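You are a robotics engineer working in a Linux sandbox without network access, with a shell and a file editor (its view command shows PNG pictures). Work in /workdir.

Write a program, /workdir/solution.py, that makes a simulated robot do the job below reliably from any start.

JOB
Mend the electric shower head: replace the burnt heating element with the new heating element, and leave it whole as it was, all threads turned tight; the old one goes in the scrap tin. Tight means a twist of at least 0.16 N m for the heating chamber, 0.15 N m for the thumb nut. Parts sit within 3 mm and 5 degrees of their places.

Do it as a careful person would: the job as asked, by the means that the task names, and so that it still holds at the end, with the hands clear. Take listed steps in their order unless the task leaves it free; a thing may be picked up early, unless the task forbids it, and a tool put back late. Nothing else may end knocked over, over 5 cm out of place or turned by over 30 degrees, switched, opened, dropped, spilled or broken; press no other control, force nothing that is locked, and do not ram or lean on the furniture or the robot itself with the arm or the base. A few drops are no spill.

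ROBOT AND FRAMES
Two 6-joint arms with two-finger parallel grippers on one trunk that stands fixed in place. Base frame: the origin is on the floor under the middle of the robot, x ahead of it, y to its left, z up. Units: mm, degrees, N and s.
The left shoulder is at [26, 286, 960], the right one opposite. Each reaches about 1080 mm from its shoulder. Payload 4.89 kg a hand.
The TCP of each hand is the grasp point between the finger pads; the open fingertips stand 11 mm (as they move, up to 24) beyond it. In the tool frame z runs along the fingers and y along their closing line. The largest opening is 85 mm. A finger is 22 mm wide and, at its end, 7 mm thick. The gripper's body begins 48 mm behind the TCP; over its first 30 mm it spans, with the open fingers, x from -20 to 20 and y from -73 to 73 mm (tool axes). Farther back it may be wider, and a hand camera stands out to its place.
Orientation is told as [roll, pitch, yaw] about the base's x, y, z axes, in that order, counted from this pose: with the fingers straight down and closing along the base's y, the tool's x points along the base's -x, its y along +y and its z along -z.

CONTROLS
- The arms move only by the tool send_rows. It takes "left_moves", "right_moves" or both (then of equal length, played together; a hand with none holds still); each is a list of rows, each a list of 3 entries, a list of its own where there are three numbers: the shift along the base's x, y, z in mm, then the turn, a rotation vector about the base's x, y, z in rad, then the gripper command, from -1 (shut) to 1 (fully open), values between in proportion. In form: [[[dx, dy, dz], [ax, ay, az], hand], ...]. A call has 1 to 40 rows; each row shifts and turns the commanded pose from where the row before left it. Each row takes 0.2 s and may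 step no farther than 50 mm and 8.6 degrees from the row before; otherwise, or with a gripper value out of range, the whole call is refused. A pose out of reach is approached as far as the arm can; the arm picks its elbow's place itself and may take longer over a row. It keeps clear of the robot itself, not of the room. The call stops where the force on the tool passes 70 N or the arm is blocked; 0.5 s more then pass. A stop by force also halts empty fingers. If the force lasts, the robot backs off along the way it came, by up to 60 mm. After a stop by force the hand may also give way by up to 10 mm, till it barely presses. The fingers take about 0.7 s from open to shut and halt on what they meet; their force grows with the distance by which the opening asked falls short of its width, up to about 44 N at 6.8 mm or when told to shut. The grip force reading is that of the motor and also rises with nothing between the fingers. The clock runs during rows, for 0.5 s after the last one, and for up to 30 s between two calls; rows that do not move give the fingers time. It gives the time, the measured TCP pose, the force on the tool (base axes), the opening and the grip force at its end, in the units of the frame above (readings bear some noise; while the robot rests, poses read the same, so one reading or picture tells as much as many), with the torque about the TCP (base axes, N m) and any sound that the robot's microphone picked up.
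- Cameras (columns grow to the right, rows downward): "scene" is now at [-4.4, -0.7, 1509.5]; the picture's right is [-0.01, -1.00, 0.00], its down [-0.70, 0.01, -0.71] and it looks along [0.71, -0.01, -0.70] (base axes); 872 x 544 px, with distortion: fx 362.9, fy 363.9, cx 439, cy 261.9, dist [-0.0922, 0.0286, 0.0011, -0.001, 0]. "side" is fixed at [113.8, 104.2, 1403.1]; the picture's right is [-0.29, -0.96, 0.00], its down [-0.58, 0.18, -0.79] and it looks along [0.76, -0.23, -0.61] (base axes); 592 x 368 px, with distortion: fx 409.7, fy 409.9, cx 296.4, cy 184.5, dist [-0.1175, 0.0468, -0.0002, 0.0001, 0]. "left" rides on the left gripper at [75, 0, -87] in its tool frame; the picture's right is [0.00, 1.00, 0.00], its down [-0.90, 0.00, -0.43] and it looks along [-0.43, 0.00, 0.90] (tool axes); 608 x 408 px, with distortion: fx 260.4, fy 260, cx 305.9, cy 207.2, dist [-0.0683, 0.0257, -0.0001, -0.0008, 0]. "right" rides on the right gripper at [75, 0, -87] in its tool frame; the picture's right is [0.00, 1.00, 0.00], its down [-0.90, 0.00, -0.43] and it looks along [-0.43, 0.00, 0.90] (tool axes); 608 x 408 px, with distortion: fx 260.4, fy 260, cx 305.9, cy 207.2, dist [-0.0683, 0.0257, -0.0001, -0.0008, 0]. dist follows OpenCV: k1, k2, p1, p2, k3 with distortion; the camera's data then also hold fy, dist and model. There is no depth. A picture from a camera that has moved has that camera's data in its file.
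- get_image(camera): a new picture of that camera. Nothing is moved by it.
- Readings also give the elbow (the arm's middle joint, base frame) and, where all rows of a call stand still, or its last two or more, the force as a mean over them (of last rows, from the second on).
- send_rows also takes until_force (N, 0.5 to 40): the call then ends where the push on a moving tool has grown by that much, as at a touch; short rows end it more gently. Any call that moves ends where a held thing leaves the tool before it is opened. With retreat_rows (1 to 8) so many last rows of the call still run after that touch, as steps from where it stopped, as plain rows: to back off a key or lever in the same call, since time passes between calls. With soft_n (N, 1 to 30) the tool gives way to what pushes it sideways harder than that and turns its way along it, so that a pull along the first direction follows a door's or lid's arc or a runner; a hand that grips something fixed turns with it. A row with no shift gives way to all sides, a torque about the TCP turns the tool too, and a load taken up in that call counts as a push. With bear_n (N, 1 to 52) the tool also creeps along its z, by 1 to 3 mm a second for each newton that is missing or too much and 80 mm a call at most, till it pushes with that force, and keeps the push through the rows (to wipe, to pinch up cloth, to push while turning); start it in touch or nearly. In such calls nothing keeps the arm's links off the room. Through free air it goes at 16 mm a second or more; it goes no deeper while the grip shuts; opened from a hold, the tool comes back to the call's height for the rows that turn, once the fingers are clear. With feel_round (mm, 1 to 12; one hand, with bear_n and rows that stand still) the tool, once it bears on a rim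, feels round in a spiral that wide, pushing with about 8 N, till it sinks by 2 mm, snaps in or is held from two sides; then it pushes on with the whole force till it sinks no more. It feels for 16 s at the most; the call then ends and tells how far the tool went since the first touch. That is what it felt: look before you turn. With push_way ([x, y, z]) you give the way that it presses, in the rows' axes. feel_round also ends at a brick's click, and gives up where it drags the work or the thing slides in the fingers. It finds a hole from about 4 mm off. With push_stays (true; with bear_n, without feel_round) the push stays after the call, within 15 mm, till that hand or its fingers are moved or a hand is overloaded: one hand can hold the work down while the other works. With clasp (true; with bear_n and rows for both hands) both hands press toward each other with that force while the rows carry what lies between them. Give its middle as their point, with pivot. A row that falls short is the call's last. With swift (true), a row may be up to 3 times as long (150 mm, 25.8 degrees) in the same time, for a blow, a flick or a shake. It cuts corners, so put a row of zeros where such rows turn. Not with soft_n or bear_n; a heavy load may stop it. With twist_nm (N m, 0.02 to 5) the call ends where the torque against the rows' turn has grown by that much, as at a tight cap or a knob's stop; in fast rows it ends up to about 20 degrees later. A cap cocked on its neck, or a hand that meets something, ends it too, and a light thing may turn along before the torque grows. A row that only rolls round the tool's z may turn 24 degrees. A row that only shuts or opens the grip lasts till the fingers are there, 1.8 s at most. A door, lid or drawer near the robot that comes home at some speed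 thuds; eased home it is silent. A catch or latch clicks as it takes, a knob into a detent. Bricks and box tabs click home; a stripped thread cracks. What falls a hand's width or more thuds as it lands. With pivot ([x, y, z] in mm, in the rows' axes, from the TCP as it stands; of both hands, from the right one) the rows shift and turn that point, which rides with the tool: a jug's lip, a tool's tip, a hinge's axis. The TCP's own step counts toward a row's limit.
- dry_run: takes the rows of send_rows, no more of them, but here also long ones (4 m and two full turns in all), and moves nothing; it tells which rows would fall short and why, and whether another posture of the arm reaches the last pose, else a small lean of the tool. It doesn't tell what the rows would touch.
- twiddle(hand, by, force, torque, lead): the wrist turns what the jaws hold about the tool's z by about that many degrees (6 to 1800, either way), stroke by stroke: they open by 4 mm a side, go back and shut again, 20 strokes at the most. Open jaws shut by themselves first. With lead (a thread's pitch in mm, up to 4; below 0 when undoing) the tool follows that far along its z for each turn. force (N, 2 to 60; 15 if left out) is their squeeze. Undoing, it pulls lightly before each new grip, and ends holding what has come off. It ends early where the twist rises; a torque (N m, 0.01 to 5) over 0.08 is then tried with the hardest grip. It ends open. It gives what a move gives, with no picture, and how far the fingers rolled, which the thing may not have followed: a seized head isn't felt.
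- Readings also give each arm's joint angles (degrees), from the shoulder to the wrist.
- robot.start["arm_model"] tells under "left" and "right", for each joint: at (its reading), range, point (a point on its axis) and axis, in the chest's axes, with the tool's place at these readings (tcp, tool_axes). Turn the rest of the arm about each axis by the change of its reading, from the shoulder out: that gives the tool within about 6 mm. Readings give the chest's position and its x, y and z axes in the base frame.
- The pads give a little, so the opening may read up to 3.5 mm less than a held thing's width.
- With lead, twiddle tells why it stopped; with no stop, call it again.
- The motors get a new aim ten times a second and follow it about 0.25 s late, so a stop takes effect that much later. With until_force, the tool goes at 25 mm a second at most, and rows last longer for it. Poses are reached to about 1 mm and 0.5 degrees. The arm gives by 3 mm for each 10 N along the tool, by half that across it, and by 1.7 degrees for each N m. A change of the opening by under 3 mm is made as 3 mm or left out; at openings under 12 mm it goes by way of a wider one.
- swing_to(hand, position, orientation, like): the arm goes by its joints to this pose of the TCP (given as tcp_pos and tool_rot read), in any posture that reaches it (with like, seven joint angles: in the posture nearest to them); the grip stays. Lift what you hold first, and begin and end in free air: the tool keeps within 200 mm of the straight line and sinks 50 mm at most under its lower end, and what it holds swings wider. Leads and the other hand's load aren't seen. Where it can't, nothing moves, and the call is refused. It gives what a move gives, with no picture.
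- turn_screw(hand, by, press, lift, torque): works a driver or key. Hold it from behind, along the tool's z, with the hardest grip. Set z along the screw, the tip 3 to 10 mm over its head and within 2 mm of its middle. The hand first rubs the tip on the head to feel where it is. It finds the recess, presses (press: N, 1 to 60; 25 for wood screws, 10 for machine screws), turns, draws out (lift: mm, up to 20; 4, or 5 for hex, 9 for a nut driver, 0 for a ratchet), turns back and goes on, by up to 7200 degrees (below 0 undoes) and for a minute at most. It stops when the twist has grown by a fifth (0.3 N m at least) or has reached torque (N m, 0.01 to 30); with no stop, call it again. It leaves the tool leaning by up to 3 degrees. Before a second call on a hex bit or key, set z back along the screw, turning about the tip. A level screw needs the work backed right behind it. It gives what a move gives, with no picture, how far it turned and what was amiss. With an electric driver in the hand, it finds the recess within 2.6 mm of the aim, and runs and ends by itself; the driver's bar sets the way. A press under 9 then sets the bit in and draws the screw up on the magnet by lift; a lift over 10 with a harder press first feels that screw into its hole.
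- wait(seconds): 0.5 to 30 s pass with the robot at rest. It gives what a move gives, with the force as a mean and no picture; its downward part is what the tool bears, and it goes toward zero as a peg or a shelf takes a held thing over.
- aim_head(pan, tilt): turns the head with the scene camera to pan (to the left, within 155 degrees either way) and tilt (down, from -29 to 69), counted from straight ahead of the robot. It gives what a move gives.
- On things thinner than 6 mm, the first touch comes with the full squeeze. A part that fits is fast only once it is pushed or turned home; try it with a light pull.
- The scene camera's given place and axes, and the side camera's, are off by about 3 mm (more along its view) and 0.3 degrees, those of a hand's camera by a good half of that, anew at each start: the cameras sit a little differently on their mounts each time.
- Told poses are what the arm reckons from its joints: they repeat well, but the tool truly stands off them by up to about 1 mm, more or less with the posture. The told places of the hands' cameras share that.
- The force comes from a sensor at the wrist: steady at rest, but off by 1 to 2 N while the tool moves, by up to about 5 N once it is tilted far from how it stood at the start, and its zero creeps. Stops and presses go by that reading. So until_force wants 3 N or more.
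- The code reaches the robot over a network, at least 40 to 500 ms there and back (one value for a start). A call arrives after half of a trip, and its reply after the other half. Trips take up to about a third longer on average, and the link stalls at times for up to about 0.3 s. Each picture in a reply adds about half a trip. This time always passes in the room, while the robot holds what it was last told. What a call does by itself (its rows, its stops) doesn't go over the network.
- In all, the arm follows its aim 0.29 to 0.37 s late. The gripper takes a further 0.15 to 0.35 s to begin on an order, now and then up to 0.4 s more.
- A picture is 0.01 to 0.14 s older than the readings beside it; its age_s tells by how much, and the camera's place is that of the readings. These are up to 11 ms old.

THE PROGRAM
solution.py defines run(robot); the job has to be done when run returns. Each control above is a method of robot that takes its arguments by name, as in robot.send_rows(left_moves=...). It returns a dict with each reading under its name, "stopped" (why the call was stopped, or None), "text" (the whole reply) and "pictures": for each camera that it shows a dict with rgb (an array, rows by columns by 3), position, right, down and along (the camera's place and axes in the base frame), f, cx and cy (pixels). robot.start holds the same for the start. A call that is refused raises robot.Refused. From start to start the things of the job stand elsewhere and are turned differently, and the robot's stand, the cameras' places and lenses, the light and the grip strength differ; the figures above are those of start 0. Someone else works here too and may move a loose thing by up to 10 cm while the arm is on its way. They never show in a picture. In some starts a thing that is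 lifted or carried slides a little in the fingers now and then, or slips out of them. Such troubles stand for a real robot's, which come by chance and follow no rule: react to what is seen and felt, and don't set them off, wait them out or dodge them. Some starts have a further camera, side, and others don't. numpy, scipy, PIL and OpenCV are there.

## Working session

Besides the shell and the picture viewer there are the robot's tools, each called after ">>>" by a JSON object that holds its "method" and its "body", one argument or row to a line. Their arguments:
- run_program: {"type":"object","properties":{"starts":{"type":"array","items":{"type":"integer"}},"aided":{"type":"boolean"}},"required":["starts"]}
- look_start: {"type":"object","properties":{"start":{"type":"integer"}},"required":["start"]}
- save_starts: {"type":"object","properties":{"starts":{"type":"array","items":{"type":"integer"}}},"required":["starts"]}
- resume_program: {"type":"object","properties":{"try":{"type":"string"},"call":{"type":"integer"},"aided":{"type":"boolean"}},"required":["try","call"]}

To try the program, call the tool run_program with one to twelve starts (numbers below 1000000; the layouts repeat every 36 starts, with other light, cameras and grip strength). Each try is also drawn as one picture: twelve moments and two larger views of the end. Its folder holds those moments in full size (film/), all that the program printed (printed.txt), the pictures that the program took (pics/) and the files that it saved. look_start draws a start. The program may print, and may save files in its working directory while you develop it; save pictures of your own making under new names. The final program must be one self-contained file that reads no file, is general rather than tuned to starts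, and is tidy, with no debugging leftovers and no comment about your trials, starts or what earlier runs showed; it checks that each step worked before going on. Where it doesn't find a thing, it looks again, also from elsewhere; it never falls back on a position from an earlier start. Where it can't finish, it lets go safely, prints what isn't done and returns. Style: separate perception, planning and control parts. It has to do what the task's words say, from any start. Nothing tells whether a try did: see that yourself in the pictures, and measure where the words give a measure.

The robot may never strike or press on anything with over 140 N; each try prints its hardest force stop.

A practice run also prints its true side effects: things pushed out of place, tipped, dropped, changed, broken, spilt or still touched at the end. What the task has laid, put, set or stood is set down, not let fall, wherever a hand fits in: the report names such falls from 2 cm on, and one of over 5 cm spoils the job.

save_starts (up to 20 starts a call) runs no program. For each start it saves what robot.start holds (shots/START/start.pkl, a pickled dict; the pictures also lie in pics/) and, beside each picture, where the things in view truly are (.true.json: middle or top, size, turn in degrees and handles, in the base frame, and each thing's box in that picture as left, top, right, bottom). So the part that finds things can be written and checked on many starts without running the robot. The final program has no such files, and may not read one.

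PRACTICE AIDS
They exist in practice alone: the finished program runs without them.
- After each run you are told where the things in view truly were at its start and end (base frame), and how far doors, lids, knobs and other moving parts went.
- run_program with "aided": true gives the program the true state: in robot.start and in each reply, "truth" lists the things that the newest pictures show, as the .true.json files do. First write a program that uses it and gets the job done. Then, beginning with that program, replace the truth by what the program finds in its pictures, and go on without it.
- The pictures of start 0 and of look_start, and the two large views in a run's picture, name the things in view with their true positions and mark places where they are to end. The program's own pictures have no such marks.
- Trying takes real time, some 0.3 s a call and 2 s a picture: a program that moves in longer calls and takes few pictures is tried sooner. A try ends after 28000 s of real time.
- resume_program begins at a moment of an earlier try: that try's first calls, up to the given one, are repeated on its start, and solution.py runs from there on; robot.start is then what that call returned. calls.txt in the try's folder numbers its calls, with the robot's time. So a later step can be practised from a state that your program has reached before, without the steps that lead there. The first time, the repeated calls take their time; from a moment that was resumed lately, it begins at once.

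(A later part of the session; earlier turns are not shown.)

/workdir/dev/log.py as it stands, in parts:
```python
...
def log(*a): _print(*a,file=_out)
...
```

>>> {"method": "run_program", "body": {
  "starts": [20,7,18,19,0,108,1,2,4,5,9,10],
  "aided": true
}}

```text
start 20: the program ran to its end; ended at 693 s after 339 calls; force stops 0; side effects: none; picture: runs/022_start20/film.png
truly, at the start (base frame, mm): shower body middle [809.0, 12.0, 765.0], turned 4.0 degrees; spray face middle [825.0, 13.0, 814.0], turned 4.0 degrees; seal ring middle [825.0, 13.0, 842.0], turned 4.0 degrees; new heating element middle [637.0, 167.0, 775.0], turned -49.0 degrees; thumb nut middle [825.0, 13.0, 853.0], turned 4.0 degrees; scrap tin top [1033.0, -208.0, 744.0], turned -39.0 degrees; woven napkin middle [605.0, 496.0, 768.0], its own corners [[661.0, 510.0, 765.0], [562.0, 488.0, 740.0], [618.0, 413.0, 740.0], [703.0, 526.0, 740.0]], 23% lying open; spares block middle [637.0, 167.0, 750.0], turned -49.0 degrees
truly, at the end (base frame, mm): shower body middle [807.0, 10.0, 765.0], turned 3.0 degrees; spray face middle [824.0, 11.0, 814.0], turned 4.0 degrees; seal ring middle [824.0, 11.0, 842.0], turned -4.0 degrees; new heating element middle [824.0, 11.0, 780.0], turned 5.0 degrees; thumb nut middle [906.0, -43.0, 747.0], turned 69.0 degrees; burnt heating element middle [1006.0, -178.0, 756.0], turned -50.0 degrees; scrap tin top [1033.0, -208.0, 744.0], turned -39.0 degrees; woven napkin middle [605.0, 496.0, 768.0], its own corners [[661.0, 510.0, 765.0], [562.0, 488.0, 740.0], [618.0, 413.0, 740.0], [703.0, 526.0, 740.0]], 23% lying open; spares block middle [637.0, 167.0, 750.0], turned -49.0 degrees; scrap tin middle [1033.0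, -208.0, 756.0], turned -39.0 degrees; leaflet middle [1035.0, 159.0, 873.0], turned -48.0 degrees
[209] Setback: the shower head's pipe was not where it had been.
[336] Setback: the right hand has no free way.
[339] Setback: the right hand has no free way.
[339] Setback: the right hand has no free way.
[339] Setback: the right hand has no free way.
[339] Setback: the right hand has no free way.
[339] Setback: the right hand has no free way.
[339] Stopped: the right hand has no free way. Not done: put back the thumb nut.

start 7: the program ran to its end; ended at 942 s after 451 calls; force stops 0; side effects: none; picture: runs/022_start7/film.png
truly, at the start (base frame, mm): shower body middle [841.0, -91.0, 765.0], turned -37.0 degrees; spray face middle [855.0, -101.0, 814.0], turned -37.0 degrees; seal ring middle [855.0, -101.0, 842.0], turned -37.0 degrees; new heating element middle [633.0, 120.0, 775.0], turned -43.0 degrees; thumb nut middle [855.0, -101.0, 853.0], turned -37.0 degrees; scrap tin top [1020.0, -236.0, 744.0], turned -61.0 degrees; spares block middle [633.0, 120.0, 750.0], turned -43.0 degrees; woven napkin middle [570.0, 460.0, 768.0], its own corners [[625.0, 475.0, 765.0], [527.0, 453.0, 740.0], [583.0, 377.0, 740.0], [668.0, 491.0, 740.0]], 23% lying open
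truly, at the end (base frame, mm): shower body middle [845.0, -88.0, 765.0], turned -38.0 degrees; spray face middle [859.0, -98.0, 814.0], turned -48.0 degrees; new heating element middle [858.0, -98.0, 780.0], turned -40.0 degrees; heating chamber middle [858.0, -98.0, 804.0], turned 28.0 degrees; thumb nut middle [858.0, -98.0, 853.0], turned 77.0 degrees; burnt heating element middle [1005.0, -198.0, 756.0], turned -71.0 degrees; scrap tin top [1020.0, -236.0, 744.0], turned -61.0 degrees; leaflet middle [983.0, 113.0, 873.0], turned -43.0 degrees; scrap tin middle [1020.0, -236.0, 756.0], turned -61.0 degrees; woven napkin middle [570.0, 460.0, 768.0], its own corners [[625.0, 475.0, 765.0], [527.0, 453.0, 740.0], [583.0, 377.0, 740.0], [668.0, 491.0, 740.0]], 23% lying open; spares block middle [633.0, 119.0, 750.0], turned -43.0 degrees
[105] Setback: the right hand has no free way.
[241] Setback: the shower head's pipe was not where it had been.

start 18: the program ran to its end; ended at 932 s after 438 calls; force stops 0; side effects: none; picture: runs/022_start18/film.png
truly, at the start (base frame, mm): shower body middle [786.0, -200.0, 765.0], turned -121.0 degrees; spray face middle [778.0, -214.0, 814.0], turned -121.0 degrees; seal ring middle [778.0, -214.0, 842.0], turned -121.0 degrees; new heating element middle [658.0, 26.0, 775.0], turned -64.0 degrees; thumb nut middle [778.0, -214.0, 853.0], turned -121.0 degrees; scrap tin top [1035.0, -362.0, 744.0], turned -34.0 degrees; spares block middle [658.0, 26.0, 750.0], turned -64.0 degrees; woven napkin middle [605.0, 354.0, 768.0], its own corners [[661.0, 369.0, 765.0], [562.0, 347.0, 740.0], [618.0, 271.0, 740.0], [703.0, 385.0, 740.0]], 23% lying open
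truly, at the end (base frame, mm): shower body middle [785.0, -203.0, 765.0], turned -124.0 degrees; spray face middle [776.0, -216.0, 814.0], turned -135.0 degrees; seal ring middle [775.0, -216.0, 842.0], turned -139.0 degrees; new heating element middle [776.0, -217.0, 780.0], turned -124.0 degrees; heating chamber middle [776.0, -217.0, 804.0], turned 65.0 degrees; thumb nut middle [776.0, -217.0, 853.0], turned 20.0 degrees; burnt heating element middle [1009.0, -338.0, 756.0], turned 121.0 degrees; scrap tin top [1035.0, -362.0, 744.0], turned -34.0 degrees; spares block middle [658.0, 26.0, 750.0], turned -64.0 degrees; woven napkin middle [605.0, 354.0, 768.0], its own corners [[661.0, 369.0, 765.0], [562.0, 347.0, 740.0], [618.0, 271.0, 740.0], [703.0, 385.0, 740.0]], 23% lying open; scrap tin middle [1035.0, -362.0, 756.0], turned -34.0 degrees; leaflet middle [1027.0, 57.0, 873.0], turned -54.0 degrees
[116] Setback: the right hand has no free way.
[244] Setback: the shower head's pipe was not where it had been.

start 19: the program ran to its end; ended at 914 s after 394 calls; force stops 0; side effects: none; picture: runs/022_start19/film.png
truly, at the start (base frame, mm): shower body middle [827.0, -54.0, 765.0], turned -6.0 degrees; spray face middle [844.0, -56.0, 814.0], turned -6.0 degrees; seal ring middle [844.0, -56.0, 842.0], turned -6.0 degrees; new heating element middle [616.0, 112.0, 775.0], turned -44.0 degrees; thumb nut middle [844.0, -56.0, 853.0], turned -6.0 degrees; scrap tin top [1010.0, -217.0, 744.0], turned -58.0 degrees; woven napkin middle [570.0, 460.0, 768.0], its own corners [[625.0, 475.0, 765.0], [527.0, 453.0, 740.0], [583.0, 377.0, 740.0], [668.0, 491.0, 740.0]], 23% lying open; spares block middle [616.0, 112.0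, 750.0], turned -44.0 degrees; leaflet middle [984.0, 142.0, 873.0], turned -41.0 degrees
truly, at the end (base frame, mm): shower body middle [800.0, -64.0, 765.0], turned -7.0 degrees; spray face middle [817.0, -66.0, 814.0], turned -23.0 degrees; seal ring middle [817.0, -66.0, 842.0], turned -22.0 degrees; new heating element middle [817.0, -66.0, 780.0], turned -7.0 degrees; heating chamber middle [817.0, -66.0, 804.0], turned 48.0 degrees; thumb nut middle [817.0, -66.0, 853.0], turned 124.0 degrees; burnt heating element middle [980.0, -183.0, 756.0], turned 122.0 degrees; scrap tin top [1010.0, -217.0, 744.0], turned -58.0 degrees; leaflet middle [984.0, 142.0, 873.0], turned -41.0 degrees; scrap tin middle [1010.0, -217.0, 756.0], turned -58.0 degrees; woven napkin middle [570.0, 460.0, 768.0], its own corners [[625.0, 475.0, 765.0], [527.0, 453.0, 740.0], [583.0, 377.0, 740.0], [668.0, 491.0, 740.0]], 23% lying open; spares block middle [616.0, 111.0, 750.0], turned -44.0 degrees
[234] Setback: what the right hand held has slipped out.

start 0: the program ran to its end; ended at 939 s after 439 calls; force stops 0; side effects: none; picture: runs/022_start0/film.png
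truly, at the start (base frame, mm): shower body middle [801.0, -66.0, 765.0], turned -20.0 degrees; spray face middle [816.0, -72.0, 814.0], turned -20.0 degrees; seal ring middle [816.0, -72.0, 842.0], turned -20.0 degrees; new heating element middle [588.0, 112.0, 775.0], turned -54.0 degrees; thumb nut middle [816.0, -72.0, 853.0], turned -20.0 degrees; scrap tin top [987.0, -240.0, 744.0], turned -42.0 degrees; spares block middle [588.0, 112.0, 750.0], turned -54.0 degrees; woven napkin middle [570.0, 460.0, 768.0], its own corners [[625.0, 475.0, 765.0], [527.0, 453.0, 740.0], [583.0, 377.0, 740.0], [668.0, 491.0, 740.0]], 23% lying open
truly, at the end (base frame, mm): shower body middle [802.0, -64.0, 765.0], turned -22.0 degrees; spray face middle [817.0, -70.0, 814.0], turned -32.0 degrees; seal ring middle [818.0, -71.0, 842.0], turned -35.0 degrees; new heating element middle [818.0, -70.0, 780.0], turned -19.0 degrees; heating chamber middle [818.0, -70.0, 804.0], turned -167.0 degrees; thumb nut middle [818.0, -70.0, 853.0], turned 104.0 degrees; burnt heating element middle [982.0, -231.0, 757.0], turned 115.0 degrees; scrap tin top [987.0, -240.0, 744.0], turned -42.0 degrees; leaflet middle [973.0, 134.0, 873.0], turned -51.0 degrees; scrap tin middle [987.0, -240.0, 756.0], turned -42.0 degrees; woven napkin middle [570.0, 460.0, 768.0], its own corners [[625.0, 475.0, 765.0], [527.0, 453.0, 740.0], [583.0, 377.0, 740.0], [668.0, 491.0, 740.0]], 23% lying open; spares block middle [588.0, 112.0, 750.0], turned -54.0 degrees
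[174] Setback: the right hand has no free way.

start 108: the program ran to its end; ended at 809 s after 379 calls; force stops 0; side effects: none; picture: runs/022_start108/film.png
truly, at the start (base frame, mm): shower body middle [801.0, -66.0, 765.0], turned -20.0 degrees; spray face middle [816.0, -72.0, 814.0], turned -20.0 degrees; seal ring middle [816.0, -72.0, 842.0], turned -20.0 degrees; new heating element middle [588.0, 112.0, 775.0], turned -54.0 degrees; thumb nut middle [816.0, -72.0, 853.0], turned -20.0 degrees; scrap tin top [987.0, -240.0, 744.0], turned -42.0 degrees; spares block middle [588.0, 112.0, 750.0], turned -54.0 degrees; woven napkin middle [570.0, 460.0, 768.0], its own corners [[625.0, 475.0, 765.0], [527.0, 453.0, 740.0], [583.0, 377.0, 740.0], [668.0, 491.0, 740.0]], 23% lying open
truly, at the end (base frame, mm): shower body middle [802.0, -65.0, 765.0], turned -20.0 degrees; spray face middle [818.0, -71.0, 814.0], turned -28.0 degrees; new heating element middle [817.0, -71.0, 780.0], turned -21.0 degrees; heating chamber middle [817.0, -71.0, 804.0], turned -104.0 degrees; thumb nut middle [817.0, -71.0, 853.0], turned 14.0 degrees; burnt heating element middle [980.0, -240.0, 757.0], turned 145.0 degrees; scrap tin top [987.0, -240.0, 744.0], turned -42.0 degrees; leaflet middle [973.0, 134.0, 873.0], turned -51.0 degrees; scrap tin middle [987.0, -240.0, 756.0], turned -42.0 degrees; woven napkin middle [570.0, 460.0, 768.0], its own corners [[625.0, 475.0, 765.0], [527.0, 453.0, 740.0], [583.0, 377.0, 740.0], [668.0, 491.0, 740.0]], 23% lying open; spares block middle [588.0, 112.0, 750.0], turned -55.0 degrees

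start 1: the program ran to its end; ended at 848 s after 406 calls; force stops 0; side effects: none; picture: runs/022_start1/film.png
truly, at the start (base frame, mm): shower body middle [652.0, -88.0, 765.0], turned 8.0 degrees; spray face middle [668.0, -86.0, 814.0], turned 8.0 degrees; seal ring middle [668.0, -86.0, 842.0], turned 8.0 degrees; new heating element middle [618.0, 138.0, 775.0], turned -52.0 degrees; thumb nut middle [668.0, -86.0, 853.0], turned 8.0 degrees; scrap tin top [990.0, -245.0, 744.0], turned -53.0 degrees; spares block middle [618.0, 138.0, 750.0], turned -52.0 degrees; woven napkin middle [570.0, 460.0, 768.0], its own corners [[625.0, 475.0, 765.0], [527.0, 453.0, 740.0], [583.0, 377.0, 740.0], [668.0, 491.0, 740.0]], 23% lying open
truly, at the end (base frame, mm): shower body middle [652.0, -90.0, 765.0], turned 7.0 degrees; spray face middle [669.0, -88.0, 814.0], turned -1.0 degrees; seal ring middle [669.0, -87.0, 842.0], turned 125.0 degrees; new heating element middle [669.0, -88.0, 780.0], turned 7.0 degrees; heating chamber middle [669.0, -88.0, 804.0], turned 20.0 degrees; thumb nut middle [669.0, -88.0, 853.0], turned 3.0 degrees; burnt heating element middle [979.0, -236.0, 757.0], turned -55.0 degrees; scrap tin top [990.0, -245.0, 744.0], turned -54.0 degrees; spares block middle [618.0, 138.0, 750.0], turned -52.0 degrees; woven napkin middle [570.0, 460.0, 768.0], its own corners [[625.0, 475.0, 765.0], [527.0, 453.0, 740.0], [583.0, 377.0, 740.0], [668.0, 491.0, 740.0]], 23% lying open; scrap tin middle [990.0, -245.0, 756.0], turned -54.0 degrees; leaflet middle [984.0, 160.0, 873.0], turned -27.0 degrees
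[82] Setback: FAKE slip.
[303] Setback: FAKE slip.

start 2: the program ran to its end; ended at 879 s after 422 calls; force stops 0; side effects: none; picture: runs/022_start2/film.png
truly, at the start (base frame, mm): shower body middle [835.0, -119.0, 765.0], turned -113.0 degrees; spray face middle [828.0, -134.0, 814.0], turned -113.0 degrees; seal ring middle [828.0, -134.0, 842.0], turned -113.0 degrees; new heating element middle [655.0, 90.0, 775.0], turned -64.0 degrees; thumb nut middle [828.0, -134.0, 853.0], turned -113.0 degrees; scrap tin top [1018.0, -255.0, 744.0], turned -67.0 degrees; spares block middle [655.0, 90.0, 750.0], turned -64.0 degrees; woven napkin middle [605.0, 425.0, 768.0], its own corners [[661.0, 440.0, 765.0], [562.0, 417.0, 740.0], [618.0, 342.0, 740.0], [703.0, 456.0, 740.0]], 23% lying open
truly, at the end (base frame, mm): shower body middle [833.0, -119.0, 765.0], turned -113.0 degrees; spray face middle [826.0, -135.0, 814.0], turned -45.0 degrees; seal ring middle [826.0, -135.0, 842.0], turned -127.0 degrees; new heating element middle [826.0, -135.0, 780.0], turned -112.0 degrees; heating chamber middle [826.0, -135.0, 804.0], turned 1.0 degrees; thumb nut middle [826.0, -135.0, 853.0], turned -2.0 degrees; burnt heating element middle [1014.0, -232.0, 757.0], turned -85.0 degrees; scrap tin top [1018.0, -255.0, 744.0], turned -67.0 degrees; scrap tin middle [1018.0, -255.0, 756.0], turned -67.0 degrees; leaflet middle [1026.0, 95.0, 873.0], turned -53.0 degrees; woven napkin middle [605.0, 425.0, 768.0], its own corners [[661.0, 440.0, 765.0], [562.0, 417.0, 740.0], [618.0, 342.0, 740.0], [703.0, 456.0, 740.0]], 23% lying open; spares block middle [655.0, 90.0, 750.0], turned -64.0 degrees
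[112] Setback: FAKE slip.
[121] Setback: the right hand has no free way.
[285] Setback: FAKE slip.

start 4: the program ran to its end; ended at 793 s after 389 calls; force stops 0; side effects: none; picture: runs/022_start4/film.png
truly, at the start (base frame, mm): shower body middle [799.0, -221.0, 765.0], turned -8.0 degrees; spray face middle [815.0, -224.0, 814.0], turned -8.0 degrees; seal ring middle [815.0, -224.0, 842.0], turned -8.0 degrees; new heating element middle [635.0, 5.0, 775.0], turned -59.0 degrees; thumb nut middle [815.0, -224.0, 853.0], turned -8.0 degrees; scrap tin top [1047.0, -321.0, 744.0], turned -44.0 degrees; spares block middle [635.0, 5.0, 750.0], turned -59.0 degrees; woven napkin middle [605.0, 354.0, 768.0], its own corners [[661.0, 369.0, 765.0], [562.0, 347.0, 740.0], [618.0, 271.0, 740.0], [703.0, 385.0, 740.0]], 23% lying open
truly, at the end (base frame, mm): shower body middle [799.0, -222.0, 765.0], turned -8.0 degrees; spray face middle [803.0, -80.0, 764.0], turned -9.0 degrees; seal ring middle [768.0, -320.0, 744.0], turned -68.0 degrees; new heating element middle [635.0, 5.0, 775.0], turned -59.0 degrees; thumb nut middle [863.0, -320.0, 747.0], turned 130.0 degrees; scrap tin top [1047.0, -321.0, 744.0], turned -44.0 degrees; woven napkin middle [605.0, 354.0, 768.0], its own corners [[661.0, 369.0, 765.0], [562.0, 347.0, 740.0], [618.0, 271.0, 740.0], [703.0, 385.0, 740.0]], 23% lying open; spares block middle [635.0, 5.0, 750.0], turned -59.0 degrees
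[158] Setback: what the right hand held has slipped out.
[177] Setback: FAKE slip.
[294] Setback: the heating chamber was not seen from close by.
[389] Stopped: the heating chamber is nowhere to be seen. Not done: take off the heating chamber, scrap the burnt heating element, plug in the new heating element, put back the heating chamber, put back the sieve disc, put back the spray face, put back the seal ring, put back the thumb nut.

start 5: the program ran to its end; ended at 439 s after 210 calls; force stops 0; side effects: shower burnt was dropped, not set down; picture: runs/022_start5/film.png
truly, at the start (base frame, mm): shower body middle [767.0, -66.0, 765.0], turned -83.0 degrees; spray face middle [769.0, -82.0, 814.0], turned -83.0 degrees; new heating element middle [648.0, 136.0, 775.0], turned -56.0 degrees; thumb nut middle [769.0, -82.0, 853.0], turned -83.0 degrees; scrap tin top [1016.0, -200.0, 744.0], turned -20.0 degrees; spares block middle [648.0, 136.0, 750.0], turned -56.0 degrees; woven napkin middle [605.0, 496.0, 768.0], its own corners [[661.0, 510.0, 765.0], [562.0, 488.0, 740.0], [618.0, 413.0, 740.0], [703.0, 526.0, 740.0]], 23% lying open
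truly, at the end (base frame, mm): shower body middle [767.0, -66.0, 765.0], turned -83.0 degrees; sieve disc middle [626.0, 13.0, 747.0], turned -84.0 degrees; spray face middle [505.0, 98.0, 764.0], turned -83.0 degrees; seal ring middle [841.0, -178.0, 744.0], turned -128.0 degrees; new heating element middle [648.0, 136.0, 775.0], turned -56.0 degrees; heating chamber middle [889.0, -106.0, 792.0], turned -168.0 degrees; thumb nut middle [661.0, -70.0, 747.0], turned 105.0 degrees; burnt heating element middle [823.0, -140.0, 753.0], turned -32.0 degrees; scrap tin top [1016.0, -200.0, 744.0], turned -20.0 degrees; scrap tin middle [1016.0, -200.0, 756.0], turned -20.0 degrees; woven napkin middle [605.0, 496.0, 768.0], its own corners [[661.0, 510.0, 765.0], [562.0, 488.0, 740.0], [618.0, 413.0, 740.0], [703.0, 526.0, 740.0]], 23% lying open; spares block middle [648.0, 136.0, 750.0], turned -56.0 degrees; leaflet middle [1021.0, 181.0, 873.0], turned -58.0 degrees
[175] Setback: FAKE slip.
[210] Setback: the burnt heating element was not seen from close by.
[210] Setback: the right hand has no free way.
[210] Setback: the right hand has no free way.
[210] Setback: the right hand has no free way.
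[210] Setback: the right hand has no free way.
[210] Stopped: the right hand has no free way. Not done: scrap the burnt heating element, plug in the new heating element, put back the heating chamber, put back the sieve disc, put back the spray face, put back the seal ring, put back the thumb nut.

start 9: the program ran to its end; ended at 944 s after 420 calls; force stops 0; side effects: shower element on the floor; picture: runs/022_start9/film.png
truly, at the start (base frame, mm): shower body middle [746.0, -14.0, 765.0], turned -50.0 degrees; spray face middle [757.0, -26.0, 814.0], turned -50.0 degrees; seal ring middle [757.0, -26.0, 842.0], turned -50.0 degrees; new heating element middle [626.0, 198.0, 775.0], turned -27.0 degrees; thumb nut middle [757.0, -26.0, 853.0], turned -50.0 degrees; scrap tin top [1012.0, -142.0, 744.0], turned -78.0 degrees; spares block middle [626.0, 198.0, 750.0], turned -27.0 degrees; woven napkin middle [570.0, 531.0, 768.0], its own corners [[625.0, 546.0, 765.0], [527.0, 523.0, 740.0], [583.0, 448.0, 740.0], [668.0, 562.0, 740.0]], 23% lying open; leaflet middle [986.0, 222.0, 873.0], turned -45.0 degrees
truly, at the end (base frame, mm): shower body middle [746.0, -14.0, 765.0], turned -51.0 degrees; sieve disc middle [794.0, 93.0, 747.0], turned 24.0 degrees; spray face middle [805.0, -181.0, 764.0], turned -50.0 degrees; seal ring middle [661.0, -75.0, 744.0], turned -80.0 degrees; new heating element middle [754.0, -58.0, 13.0], turned 94.0 degrees; heating chamber middle [601.0, -14.0, 792.0], turned 121.0 degrees; thumb nut middle [709.0, -123.0, 747.0], turned 22.0 degrees; burnt heating element middle [997.0, -139.0, 757.0], turned -77.0 degrees; scrap tin top [1011.0, -142.0, 744.0], turned -78.0 degrees; woven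 napkin middle [570.0, 531.0, 768.0], its own corners [[625.0, 546.0, 765.0], [527.0, 523.0, 740.0], [583.0, 448.0, 740.0], [668.0, 562.0, 740.0]], 23% lying open; scrap tin middle [1011.0, -142.0, 756.0], turned -78.0 degrees; spares block middle [626.0, 198.0, 750.0], turned -27.0 degrees
[196] Setback: FAKE slip.
[241] Setback: the new heating element was not seen from close by.
[297] Setback: the new heating element was not seen from close by.
[346] Setback: the new heating element was not seen from close by.
[393] Setback: the new heating element was not seen from close by.
[420] Setback: the new heating element was not seen from close by.
[420] Stopped: the new heating element was not seen from close by. Not done: plug in the new heating element, put back the heating chamber, put back the sieve disc, put back the spray face, put back the seal ring, put back the thumb nut.

start 10: the program ran to its end; ended at 1129 s after 516 calls; force stops 0; side effects: none; picture: runs/022_start10/film.png
truly, at the start (base frame, mm): shower body middle [744.0, -82.0, 765.0], turned -1.0 degrees; spray face middle [760.0, -82.0, 814.0], turned -1.0 degrees; seal ring middle [760.0, -82.0, 842.0], turned -1.0 degrees; new heating element middle [655.0, 77.0, 775.0], turned -29.0 degrees; thumb nut middle [760.0, -82.0, 853.0], turned -1.0 degrees; scrap tin top [1023.0, -250.0, 744.0], turned -31.0 degrees; spares block middle [655.0, 77.0, 750.0], turned -29.0 degrees; woven napkin middle [605.0, 425.0, 768.0], its own corners [[661.0, 440.0, 765.0], [562.0, 417.0, 740.0], [618.0, 342.0, 740.0], [703.0, 456.0, 740.0]], 23% lying open
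truly, at the end (base frame, mm): shower body middle [744.0, -83.0, 765.0], turned -1.0 degrees; sieve disc middle [760.0, -84.0, 817.0], turned 175.0 degrees; spray face middle [789.0, -179.0, 764.0], turned -2.0 degrees; seal ring middle [760.0, 25.0, 744.0], turned 1.0 degrees; new heating element middle [761.0, -84.0, 780.0], turned -3.0 degrees; heating chamber middle [761.0, -84.0, 804.0], turned -145.0 degrees; thumb nut middle [808.0, -178.0, 747.0], turned 114.0 degrees; scrap tin top [1023.0, -251.0, 744.0], turned -31.0 degrees; woven napkin middle [605.0, 425.0, 768.0], its own corners [[661.0, 440.0, 765.0], [562.0, 417.0, 740.0], [618.0, 342.0, 740.0], [703.0, 456.0, 740.0]], 23% lying open; spares block middle [655.0, 77.0, 750.0], turned -29.0 degrees; scrap tin middle [1023.0, -251.0, 756.0], turned -31.0 degrees
[96] Setback: FAKE slip.
[144] Setback: FAKE slip.
[320] Setback: FAKE slip.
[411] Setback: the spray face was not seen from close by.
[435] Setback: the spray face was not seen from close by.
[457] Setback: the spray face was not seen from close by.
[479] Setback: the spray face was not seen from close by.
[516] Setback: the spray face was not seen from close by.
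[516] Stopped: the spray face was not seen from close by. Not done: put back the spray face, put back the seal ring, put back the thumb nut.
```

```bash
cd /workdir; cat > ctx.sh <<'E'
#!/bin/bash
# ctx.sh RUN from to [width]
awk -v a=$2 -v b=$3 '/^ *[0-9]+ /{n=$1} n>=a && n<=b' /workdir/runs/$1/log.txt | grep -v -E '^(Traceback|  File|    [a-z~^]|During|Setback|Failure|Blocked|$)' | sed -E 's/ F\[[^]]*\] T[-0-9.]+//; s/ (true .*) \([0-9.]+s\)/ \1/' | cut -c1-${4:-200}
E
chmod +x ctx.sh; echo "--19"; ./ctx.sh 022_start19 230 241 330; echo "--4"; ./ctx.sh 022_start4 155 182 330
```

```text
--19
230 PIC d039 right chamber:pick_up/over_part/hover
    = find_near Spot(685.3,-161.9,85.6) true heating chamber [685.0,-162.0] -153.0
231 543 chamber:pick_up/close_on R n19 d[0.0,0.2,-90.3] g72 unti=8.0 > p[685.2,-161.9,804.8] y80 w71.3
232 546 chamber:pick_up/close_on R n2 g0 > p[685.1,-161.9,804.8] y80 w47.5
233 547 chamber:pick_up/rise R n3 d[0.0,0.0,16.0] g0 > p[684.7,-161.5,820.8] y80 w47.5
234 549 chamber:put_on/over_head/_go2 R n19 d[131.3,95.6,65.1] w[0,0,102] g0 > p[692.4,-155.7,906.6] y86 w18.5 STOP stopped in row 5 (right hand): the held thing left the tool; the commanded pose is now the measured one
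SAY Setback: what the right hand held has slipped out.
235 551 get_clear R n2 g64 > p[692.4,-155.6,906.7] y86 w63.6
236 554 chamber:locate/seek_thing/seek/_go2 R n10 d[-27.7,-11.5,53.4] w[0,0,-63] g64 > p[664.4,-167.0,960.2] y23 w63.6
237 PIC d040 right chamber:locate/seek_thing/seek | NOW heating chamber [660.0,-174.0,792.0] tilt 0 yaw -80.0
    = find_within Spot(660.4,-174.6,0.8) true heating chamber [660.0,-174.0] -80.0
238 557 chamber:pick_up R n2 g72 > p[664.4,-166.7,960.2] y23 w71.5
239 559 chamber:pick_up/over_part/hover/_go2 R n4 d[-4.3,-7.4,-64.0] w[0,0,30] g72 > p[659.9,-174.3,896.1] y53 w71.5
240 PIC d041 right chamber:pick_up/over_part/hover
    = find_near Spot(660.6,-174.3,1.2) true heating chamber [660.0,-174.0] -80.0
241 564 chamber:pick_up/close_on R n19 d[0.2,0.2,-90.3] g72 unti=8.0 > p[660.4,-174.1,805.7] y52 w71.5
--4
155 333 chamber:take_off/unscrew R n4 d[0.0,0.0,1.5] g0 > p[815.7,-224.5,827.7] y170 w47.7
156 334 chamber:take_off/unscrew R n4 d[0.0,0.0,1.5] g0 > p[815.6,-224.3,829.9] y170 w47.7
157 336 chamber:take_off R n6 d[0.0,0.0,12.0] g0 > p[815.6,-224.4,841.5] y170 w47.7
158 338 chamber:take_off/rise R n4 d[0.0,0.0,46.4] g0 > p[815.3,-224.2,888.2] y170 w29.6 STOP stopped in row 4 (right hand): the held thing left the tool; the commanded pose is now the measured one
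SAY Setback: what the right hand held has slipped out.
159 340 get_clear R n2 g64 > p[815.4,-224.2,888.1] y170 w64.0
160 PIC d028 right chamber:locate
    = find_seated 5.5 (0.0s)
161 341 chamber:take_off/over_head/_go2 R n1 d[0.3,-0.2,9.8] g66 > p[815.1,-224.3,898.3] y170 w64.0
162 PIC d029 right chamber:take_off/over_head
    = find_near Spot(815.5,-224.4,171.5) true heating chamber [815.0,-225.0] -95.0
163 342 chamber:take_off/unscrew/regrip R n2 g62 > p[815.2,-224.3,898.1] y170 w61.0
164 346 chamber:take_off/unscrew/regrip R n16 w[0,0,-332] g62 > p[815.1,-224.4,898.2] y-161 w61.0
165 348 chamber:take_off/unscrew/regrip R n3 g62 > p[815.1,-224.4,898.2] y-161 w61.0
166 352 chamber:take_off/unscrew/regrip/close_on R n17 d[-0.0,-0.0,-80.3] g62 unti=8.0 > p[815.5,-224.7,818.5] y-161 w61.0
167 354 chamber:take_off/unscrew/regrip/close_on R n2 g0 > p[815.5,-224.8,818.5] y-161 w47.7
168 356 chamber:take_off/unscrew R n6 w[0,0,30] g0 > p[815.0,-223.6,818.7] y-133 w47.4
169 360 chamber:take_off/unscrew R n17 d[0.0,0.0,2.5] w[0,0,304] g0 > p[816.2,-223.3,819.8] y171 w47.7
170 361 chamber:take_off/unscrew R n4 d[0.0,0.0,1.5] g0 > p[816.2,-223.3,819.8] y171 w47.7
171 363 chamber:take_off/unscrew R n4 d[0.0,0.0,1.5] g0 > p[815.7,-224.9,822.7] y173 w47.7
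172 364 chamber:take_off/unscrew R n4 d[0.0,0.0,1.5] g0 > p[815.9,-224.8,823.9] y173 w47.7
173 366 chamber:take_off R n6 d[0.0,0.0,12.0] g0 > p[815.8,-224.7,836.0] y173 w47.7
174 368 chamber:take_off/rise R n5 d[0.0,0.0,51.8] g0 > p[815.6,-224.9,888.4] y173 w47.7
175 370 chamber:_lay2/lay_aside/_go2 R n4 d[54.0,-78.2,-0.0] w[0,0,-7] g0 > p[869.8,-303.0,888.8] y165 w47.7
176 371 chamber:_lay2/lay_aside/_go2 R n3 d[53.9,-77.7,0.0] w[0,0,-7] g58 > p[923.7,-380.6,887.6] y158 w57.7
177 373 chamber:_lay2/lay_aside/_go2 R n2 g0 > p[923.7,-380.8,888.6] y158 w0.0
SAY Setback: FAKE slip.
178 375 get_clear R n2 g64 > p[923.7,-380.8,888.6] y158 w64.0
179 380 chamber:locate/seek_thing/seek/_go2 R n21 d[-29.7,-1.8,71.5] w[0,0,-155] g64 > p[893.9,-382.8,961.0] y2 w64.0
180 PIC d030 right chamber:locate/seek_thing/seek | NOW heating chamber [920.0,-267.0,764.0] tilt 90 yaw -46.0
    = find_within None (0.2s)
181 384 chamber:locate/seek_thing/seek/_go2 R n15 d[36.5,-27.9,0.0] w[0,0,100] g64 > p[930.2,-410.7,960.4] y103 w64.0
182 PIC d031 right chamber:locate/seek_thing/seek
    = find_within None (0.3s)
```

```bash
cd /workdir; echo "--20"; grep FAKE runs/022_start*/log.txt | grep moved | cut -c1-140; ./ctx.sh 022_start20 330 339; echo "--2";  ./ctx.sh 022_start2 112 126; echo "--10"; ./ctx.sh 022_start10 318 330 260
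```

```text
--20
runs/022_start20/log.txt:FAKE moved thumb nut [777.05741317 -83.40174679] [905.05741317 -43.40174679]
330 676 ring:put_on/leave_fitted/let_go/rise R n2 d[0.0,0.0,34.0] g39 > p[823.6,9.9,898.0] y104 w39.6
331 PIC d054 right ring:put_on/leave_fitted | NOW seal ring [824.0,11.0,842.0] tilt 0 yaw -4.0
    = find_seated 1.1 (0.0s)
332 678 nut:pick_up R n2 g49 > p[823.6,9.8,897.9] y104 w49.6
333 680 nut:pick_up/over_part/hover/_go2 R n9 d[-46.6,-92.7,-92.0] g49 > p[777.1,-83.4,806.3] y104 w49.6
334 PIC d055 right nut:pick_up/over_part/hover
    = find_near None (0.0s)
335 684 nut:pick_up/over_part/hover/seek_thing/seek/_go2 R n14 d[-27.2,-12.7,154.0] w[0,0,-79] g49 > p[749.7,-96.2,960.1] y25 w49.6
336 PIC d056 right nut:pick_up/over_part/hover/seek_thing/seek
    = find_within Spot(906.5,-43.8,-0.0) true thumb nut [906.0,-43.0] 69.0
SAY Setback: the right hand has no free way.
337 686 get_clear/_push/release_head L n2 g40 > p[730.2,5.5,776.4] y3 w40.0
338 689 get_clear/_push/release_head L n10 d[-66.8,-4.1,120.2] g40 > p[663.5,1.6,896.2] y3 w40.0
339 693 get_clear/_push/release_head L n14 d[-213.3,419.1,183.1] w[-2,48,-3] g40 > p[449.6,420.3,1079.6] y-0 w40.0
SAY Setback: the right hand has no free way.
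SAY Setback: the right hand has no free way.
SAY Setback: the right hand has no free way.
SAY Setback: the right hand has no free way.
SAY Setback: the right hand has no free way.
SAY Stopped: the right hand has no free way. Not done: put back the thumb nut.
<run_path>.Failure: the right hand has no free way
--2
112 248 face:_lay2/lay_aside/_go2 R n2 g0 > p[852.3,-289.5,935.3] y42 w0.0
SAY Setback: FAKE slip.
113 250 get_clear R n2 g45 > p[852.3,-289.5,935.3] y42 w44.8
114 252 face:locate/seek_thing/seek/_go2 R n6 d[-29.6,-4.9,25.6] w[0,0,-32] g45 > p[823.3,-294.5,961.0] y9 w44.8
115 PIC d022 right face:locate/seek_thing/seek | NOW spray face [840.0,-245.0,764.0] tilt 0 yaw -111.0
    = find_within Spot(839.1,-244.5,0.4) true spray face [840.0,-245.0] -111.0
116 254 face:pick_up R n2 g53 > p[823.4,-294.3,960.8] y9 w52.8
117 256 face:pick_up/over_part/hover/_go2 R n7 d[16.4,49.9,-120.0] g53 > p[839.7,-244.6,840.2] y9 w52.4
118 PIC d023 right face:pick_up/over_part/hover
    = find_near Spot(839.2,-245.0,0.7) true spray face [840.0,-245.0] -111.0
119 259 face:pick_up/close_on R n8 d[0.0,-0.5,-37.5] g53 unti=8.0 > p[839.6,-245.6,803.1] y9 w52.4
120 261 face:pick_up/close_on R n2 g0 > p[839.6,-245.6,803.3] y9 w28.8
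121 262 face:pick_up/rise R n3 d[0.0,0.0,16.0] g0 > p[840.0,-245.6,819.3] y9 w28.8
SAY Setback: the right hand has no free way.
122 266 get_clear/rise R n8 d[0.0,0.0,116.8] g0 > p[839.7,-245.9,935.7] y9 w28.8
123 268 get_clear/_push/release_head L n2 g40 > p[863.7,-46.9,776.1] y-122 w40.4
124 270 get_clear/_push/release_head L n10 d[18.9,64.7,119.6] g40 > p[882.6,18.4,896.0] y-122 w40.4
125 275 get_clear/_push/release_head L n18 d[-433.1,402.7,183.8] w[59,31,104] g40 > p[449.8,420.6,1080.1] y0 w40.4
126 279 face:_lay2/lay_aside/_go2 R n16 d[-58.9,267.2,-112.0] g0 > p[780.6,21.9,823.6] y9 w28.8
--10
318 713 face:put_on/over_head/_go2 R n6 d[-17.1,58.5,116.5] g0 > p[803.7,-227.8,935.3] y-53 w28.9
319 716 face:put_on/over_head/_go2 R n3 d[-25.8,87.2,0.0] g39 > p[778.0,-141.0,934.7] y-53 w38.9 HEARD thud
320 718 face:put_on/over_head/_go2 R n2 g0 > p[778.0,-141.2,934.7] y-53 w0.0
SAY Setback: FAKE slip.
321 719 get_clear R n2 g45 > p[778.0,-141.2,934.7] y-53 w44.8
322 723 face:locate/seek_thing/seek/_go2 R n11 d[-27.8,-10.6,25.0] w[0,0,74] g45 > p[750.3,-150.8,959.8] y21 w44.8
323 724 face:locate/seek_thing/seek/_go2 R n1 d[-0.3,-1.3,0.2] g45 > p[750.0,-152.8,959.9] y21 w44.8
324 PIC d050 right face:locate/seek_thing/seek | NOW spray face [789.0,-179.0,764.0] tilt 0 yaw -2.0
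    = find_within Spot(775.5,-76.9,-0.0) true new heating element [761.0,-84.0] -3.0
325 727 face:pick_up R n2 g53 > p[750.1,-152.7,959.9] y22 w52.9
326 728 face:pick_up/over_part/hover/_push/release_head L n2 g40 > p[668.1,-81.6,775.8] y-1 w40.5
327 731 face:pick_up/over_part/hover/_push/release_head L n10 d[-66.9,1.2,120.2] g40 > p[601.1,-80.5,895.6] y-1 w40.5
328 732 face:pick_up/over_part/hover/_push/release_head L n1 d[-0.7,-0.1,1.3] g40 > p[600.9,-80.4,897.3] y-1 w40.5
329 736 face:pick_up/over_part/hover/_push/release_head L n15 d[-150.4,500.6,183.1] w[0,48,1] g40 > p[450.5,419.9,1081.1] y0 w40.5
330 739 face:pick_up/over_part/hover/_go2 R n8 d[25.5,75.2,-120.0] g53 > p[775.8,-77.1,839.6] y22 w52.9
```

```bash
cd /workdir && ls && wc -l src/*.py && cat mk.sh && cat dev/fake_plan.txt
```

```text
__pycache__
ba.py
ba2.py
cam.py
cl.sh
ctx.sh
dev
ds.py
dset.py
lib.py
lib0.py
lib1.py
mk.sh
mont.py
pics
runs
shots
slides.py
sm.sh
solution.py
src
start0
t_a.py
t_b.py
t_c.py
t_col.py
t_d.py
t_e.py
t_f.py
t_fh.py
t_fh2.py
t_fh3.py
t_g.py
t_h.py
t_held.py
t_held2.py
t_hold.py
t_i.py
t_j.py
t_k.py
t_kin.py
t_mem.py
t_mv.py
t_or.py
t_over.py
t_plan.py
t_reach.py
t_rp.py
t_sv.py
v
  128 src/10_base.py
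  192 src/20_things.py
  164 src/30_see.py
  126 src/33_shape.py
  178 src/35_find.py
   66 src/38_table.py
  104 src/40_kin.py
  173 src/45_plan.py
  191 src/50_control.py
  502 src/60_job.py
 1824 total
#!/bin/bash
# mk.sh [dev files...]
cd /workdir; cat src/*.py > solution.py; for f in "$@"; do cat dev/$f.py >> solution.py; done; python3 -m py_compile solution.py && wc -l solution.py
{20:{'head':(70,0),'far thumb nut':1}, 7:{'head':(80,20),'far seal ring':1}, 18:{'head':(85,30),'far spray face':1}, 19:{'short':45},
 0:{'far heating chamber':1,'far sieve disc':1}, 108:{'short':45},
 1:{'slip thumb nut':('lay_aside',.6),'slip seal ring':('put_on',.3)}, 2:{'slip spray face':('lay_aside',.6),'slip sieve disc':('put_on',.3)},
 4:{'slip heating chamber':('lay_aside',.6)}, 5:{'slip burnt heating element':('scrap',.4)}, 9:{'slip new heating element':('plug_in',.3)},
 10:{'slip sieve disc':('lay_aside',.6),'slip seal ring':('lay_aside',.6),'slip thumb nut':('put_on',.3),'slip spray face':('put_on',.3)}}
```

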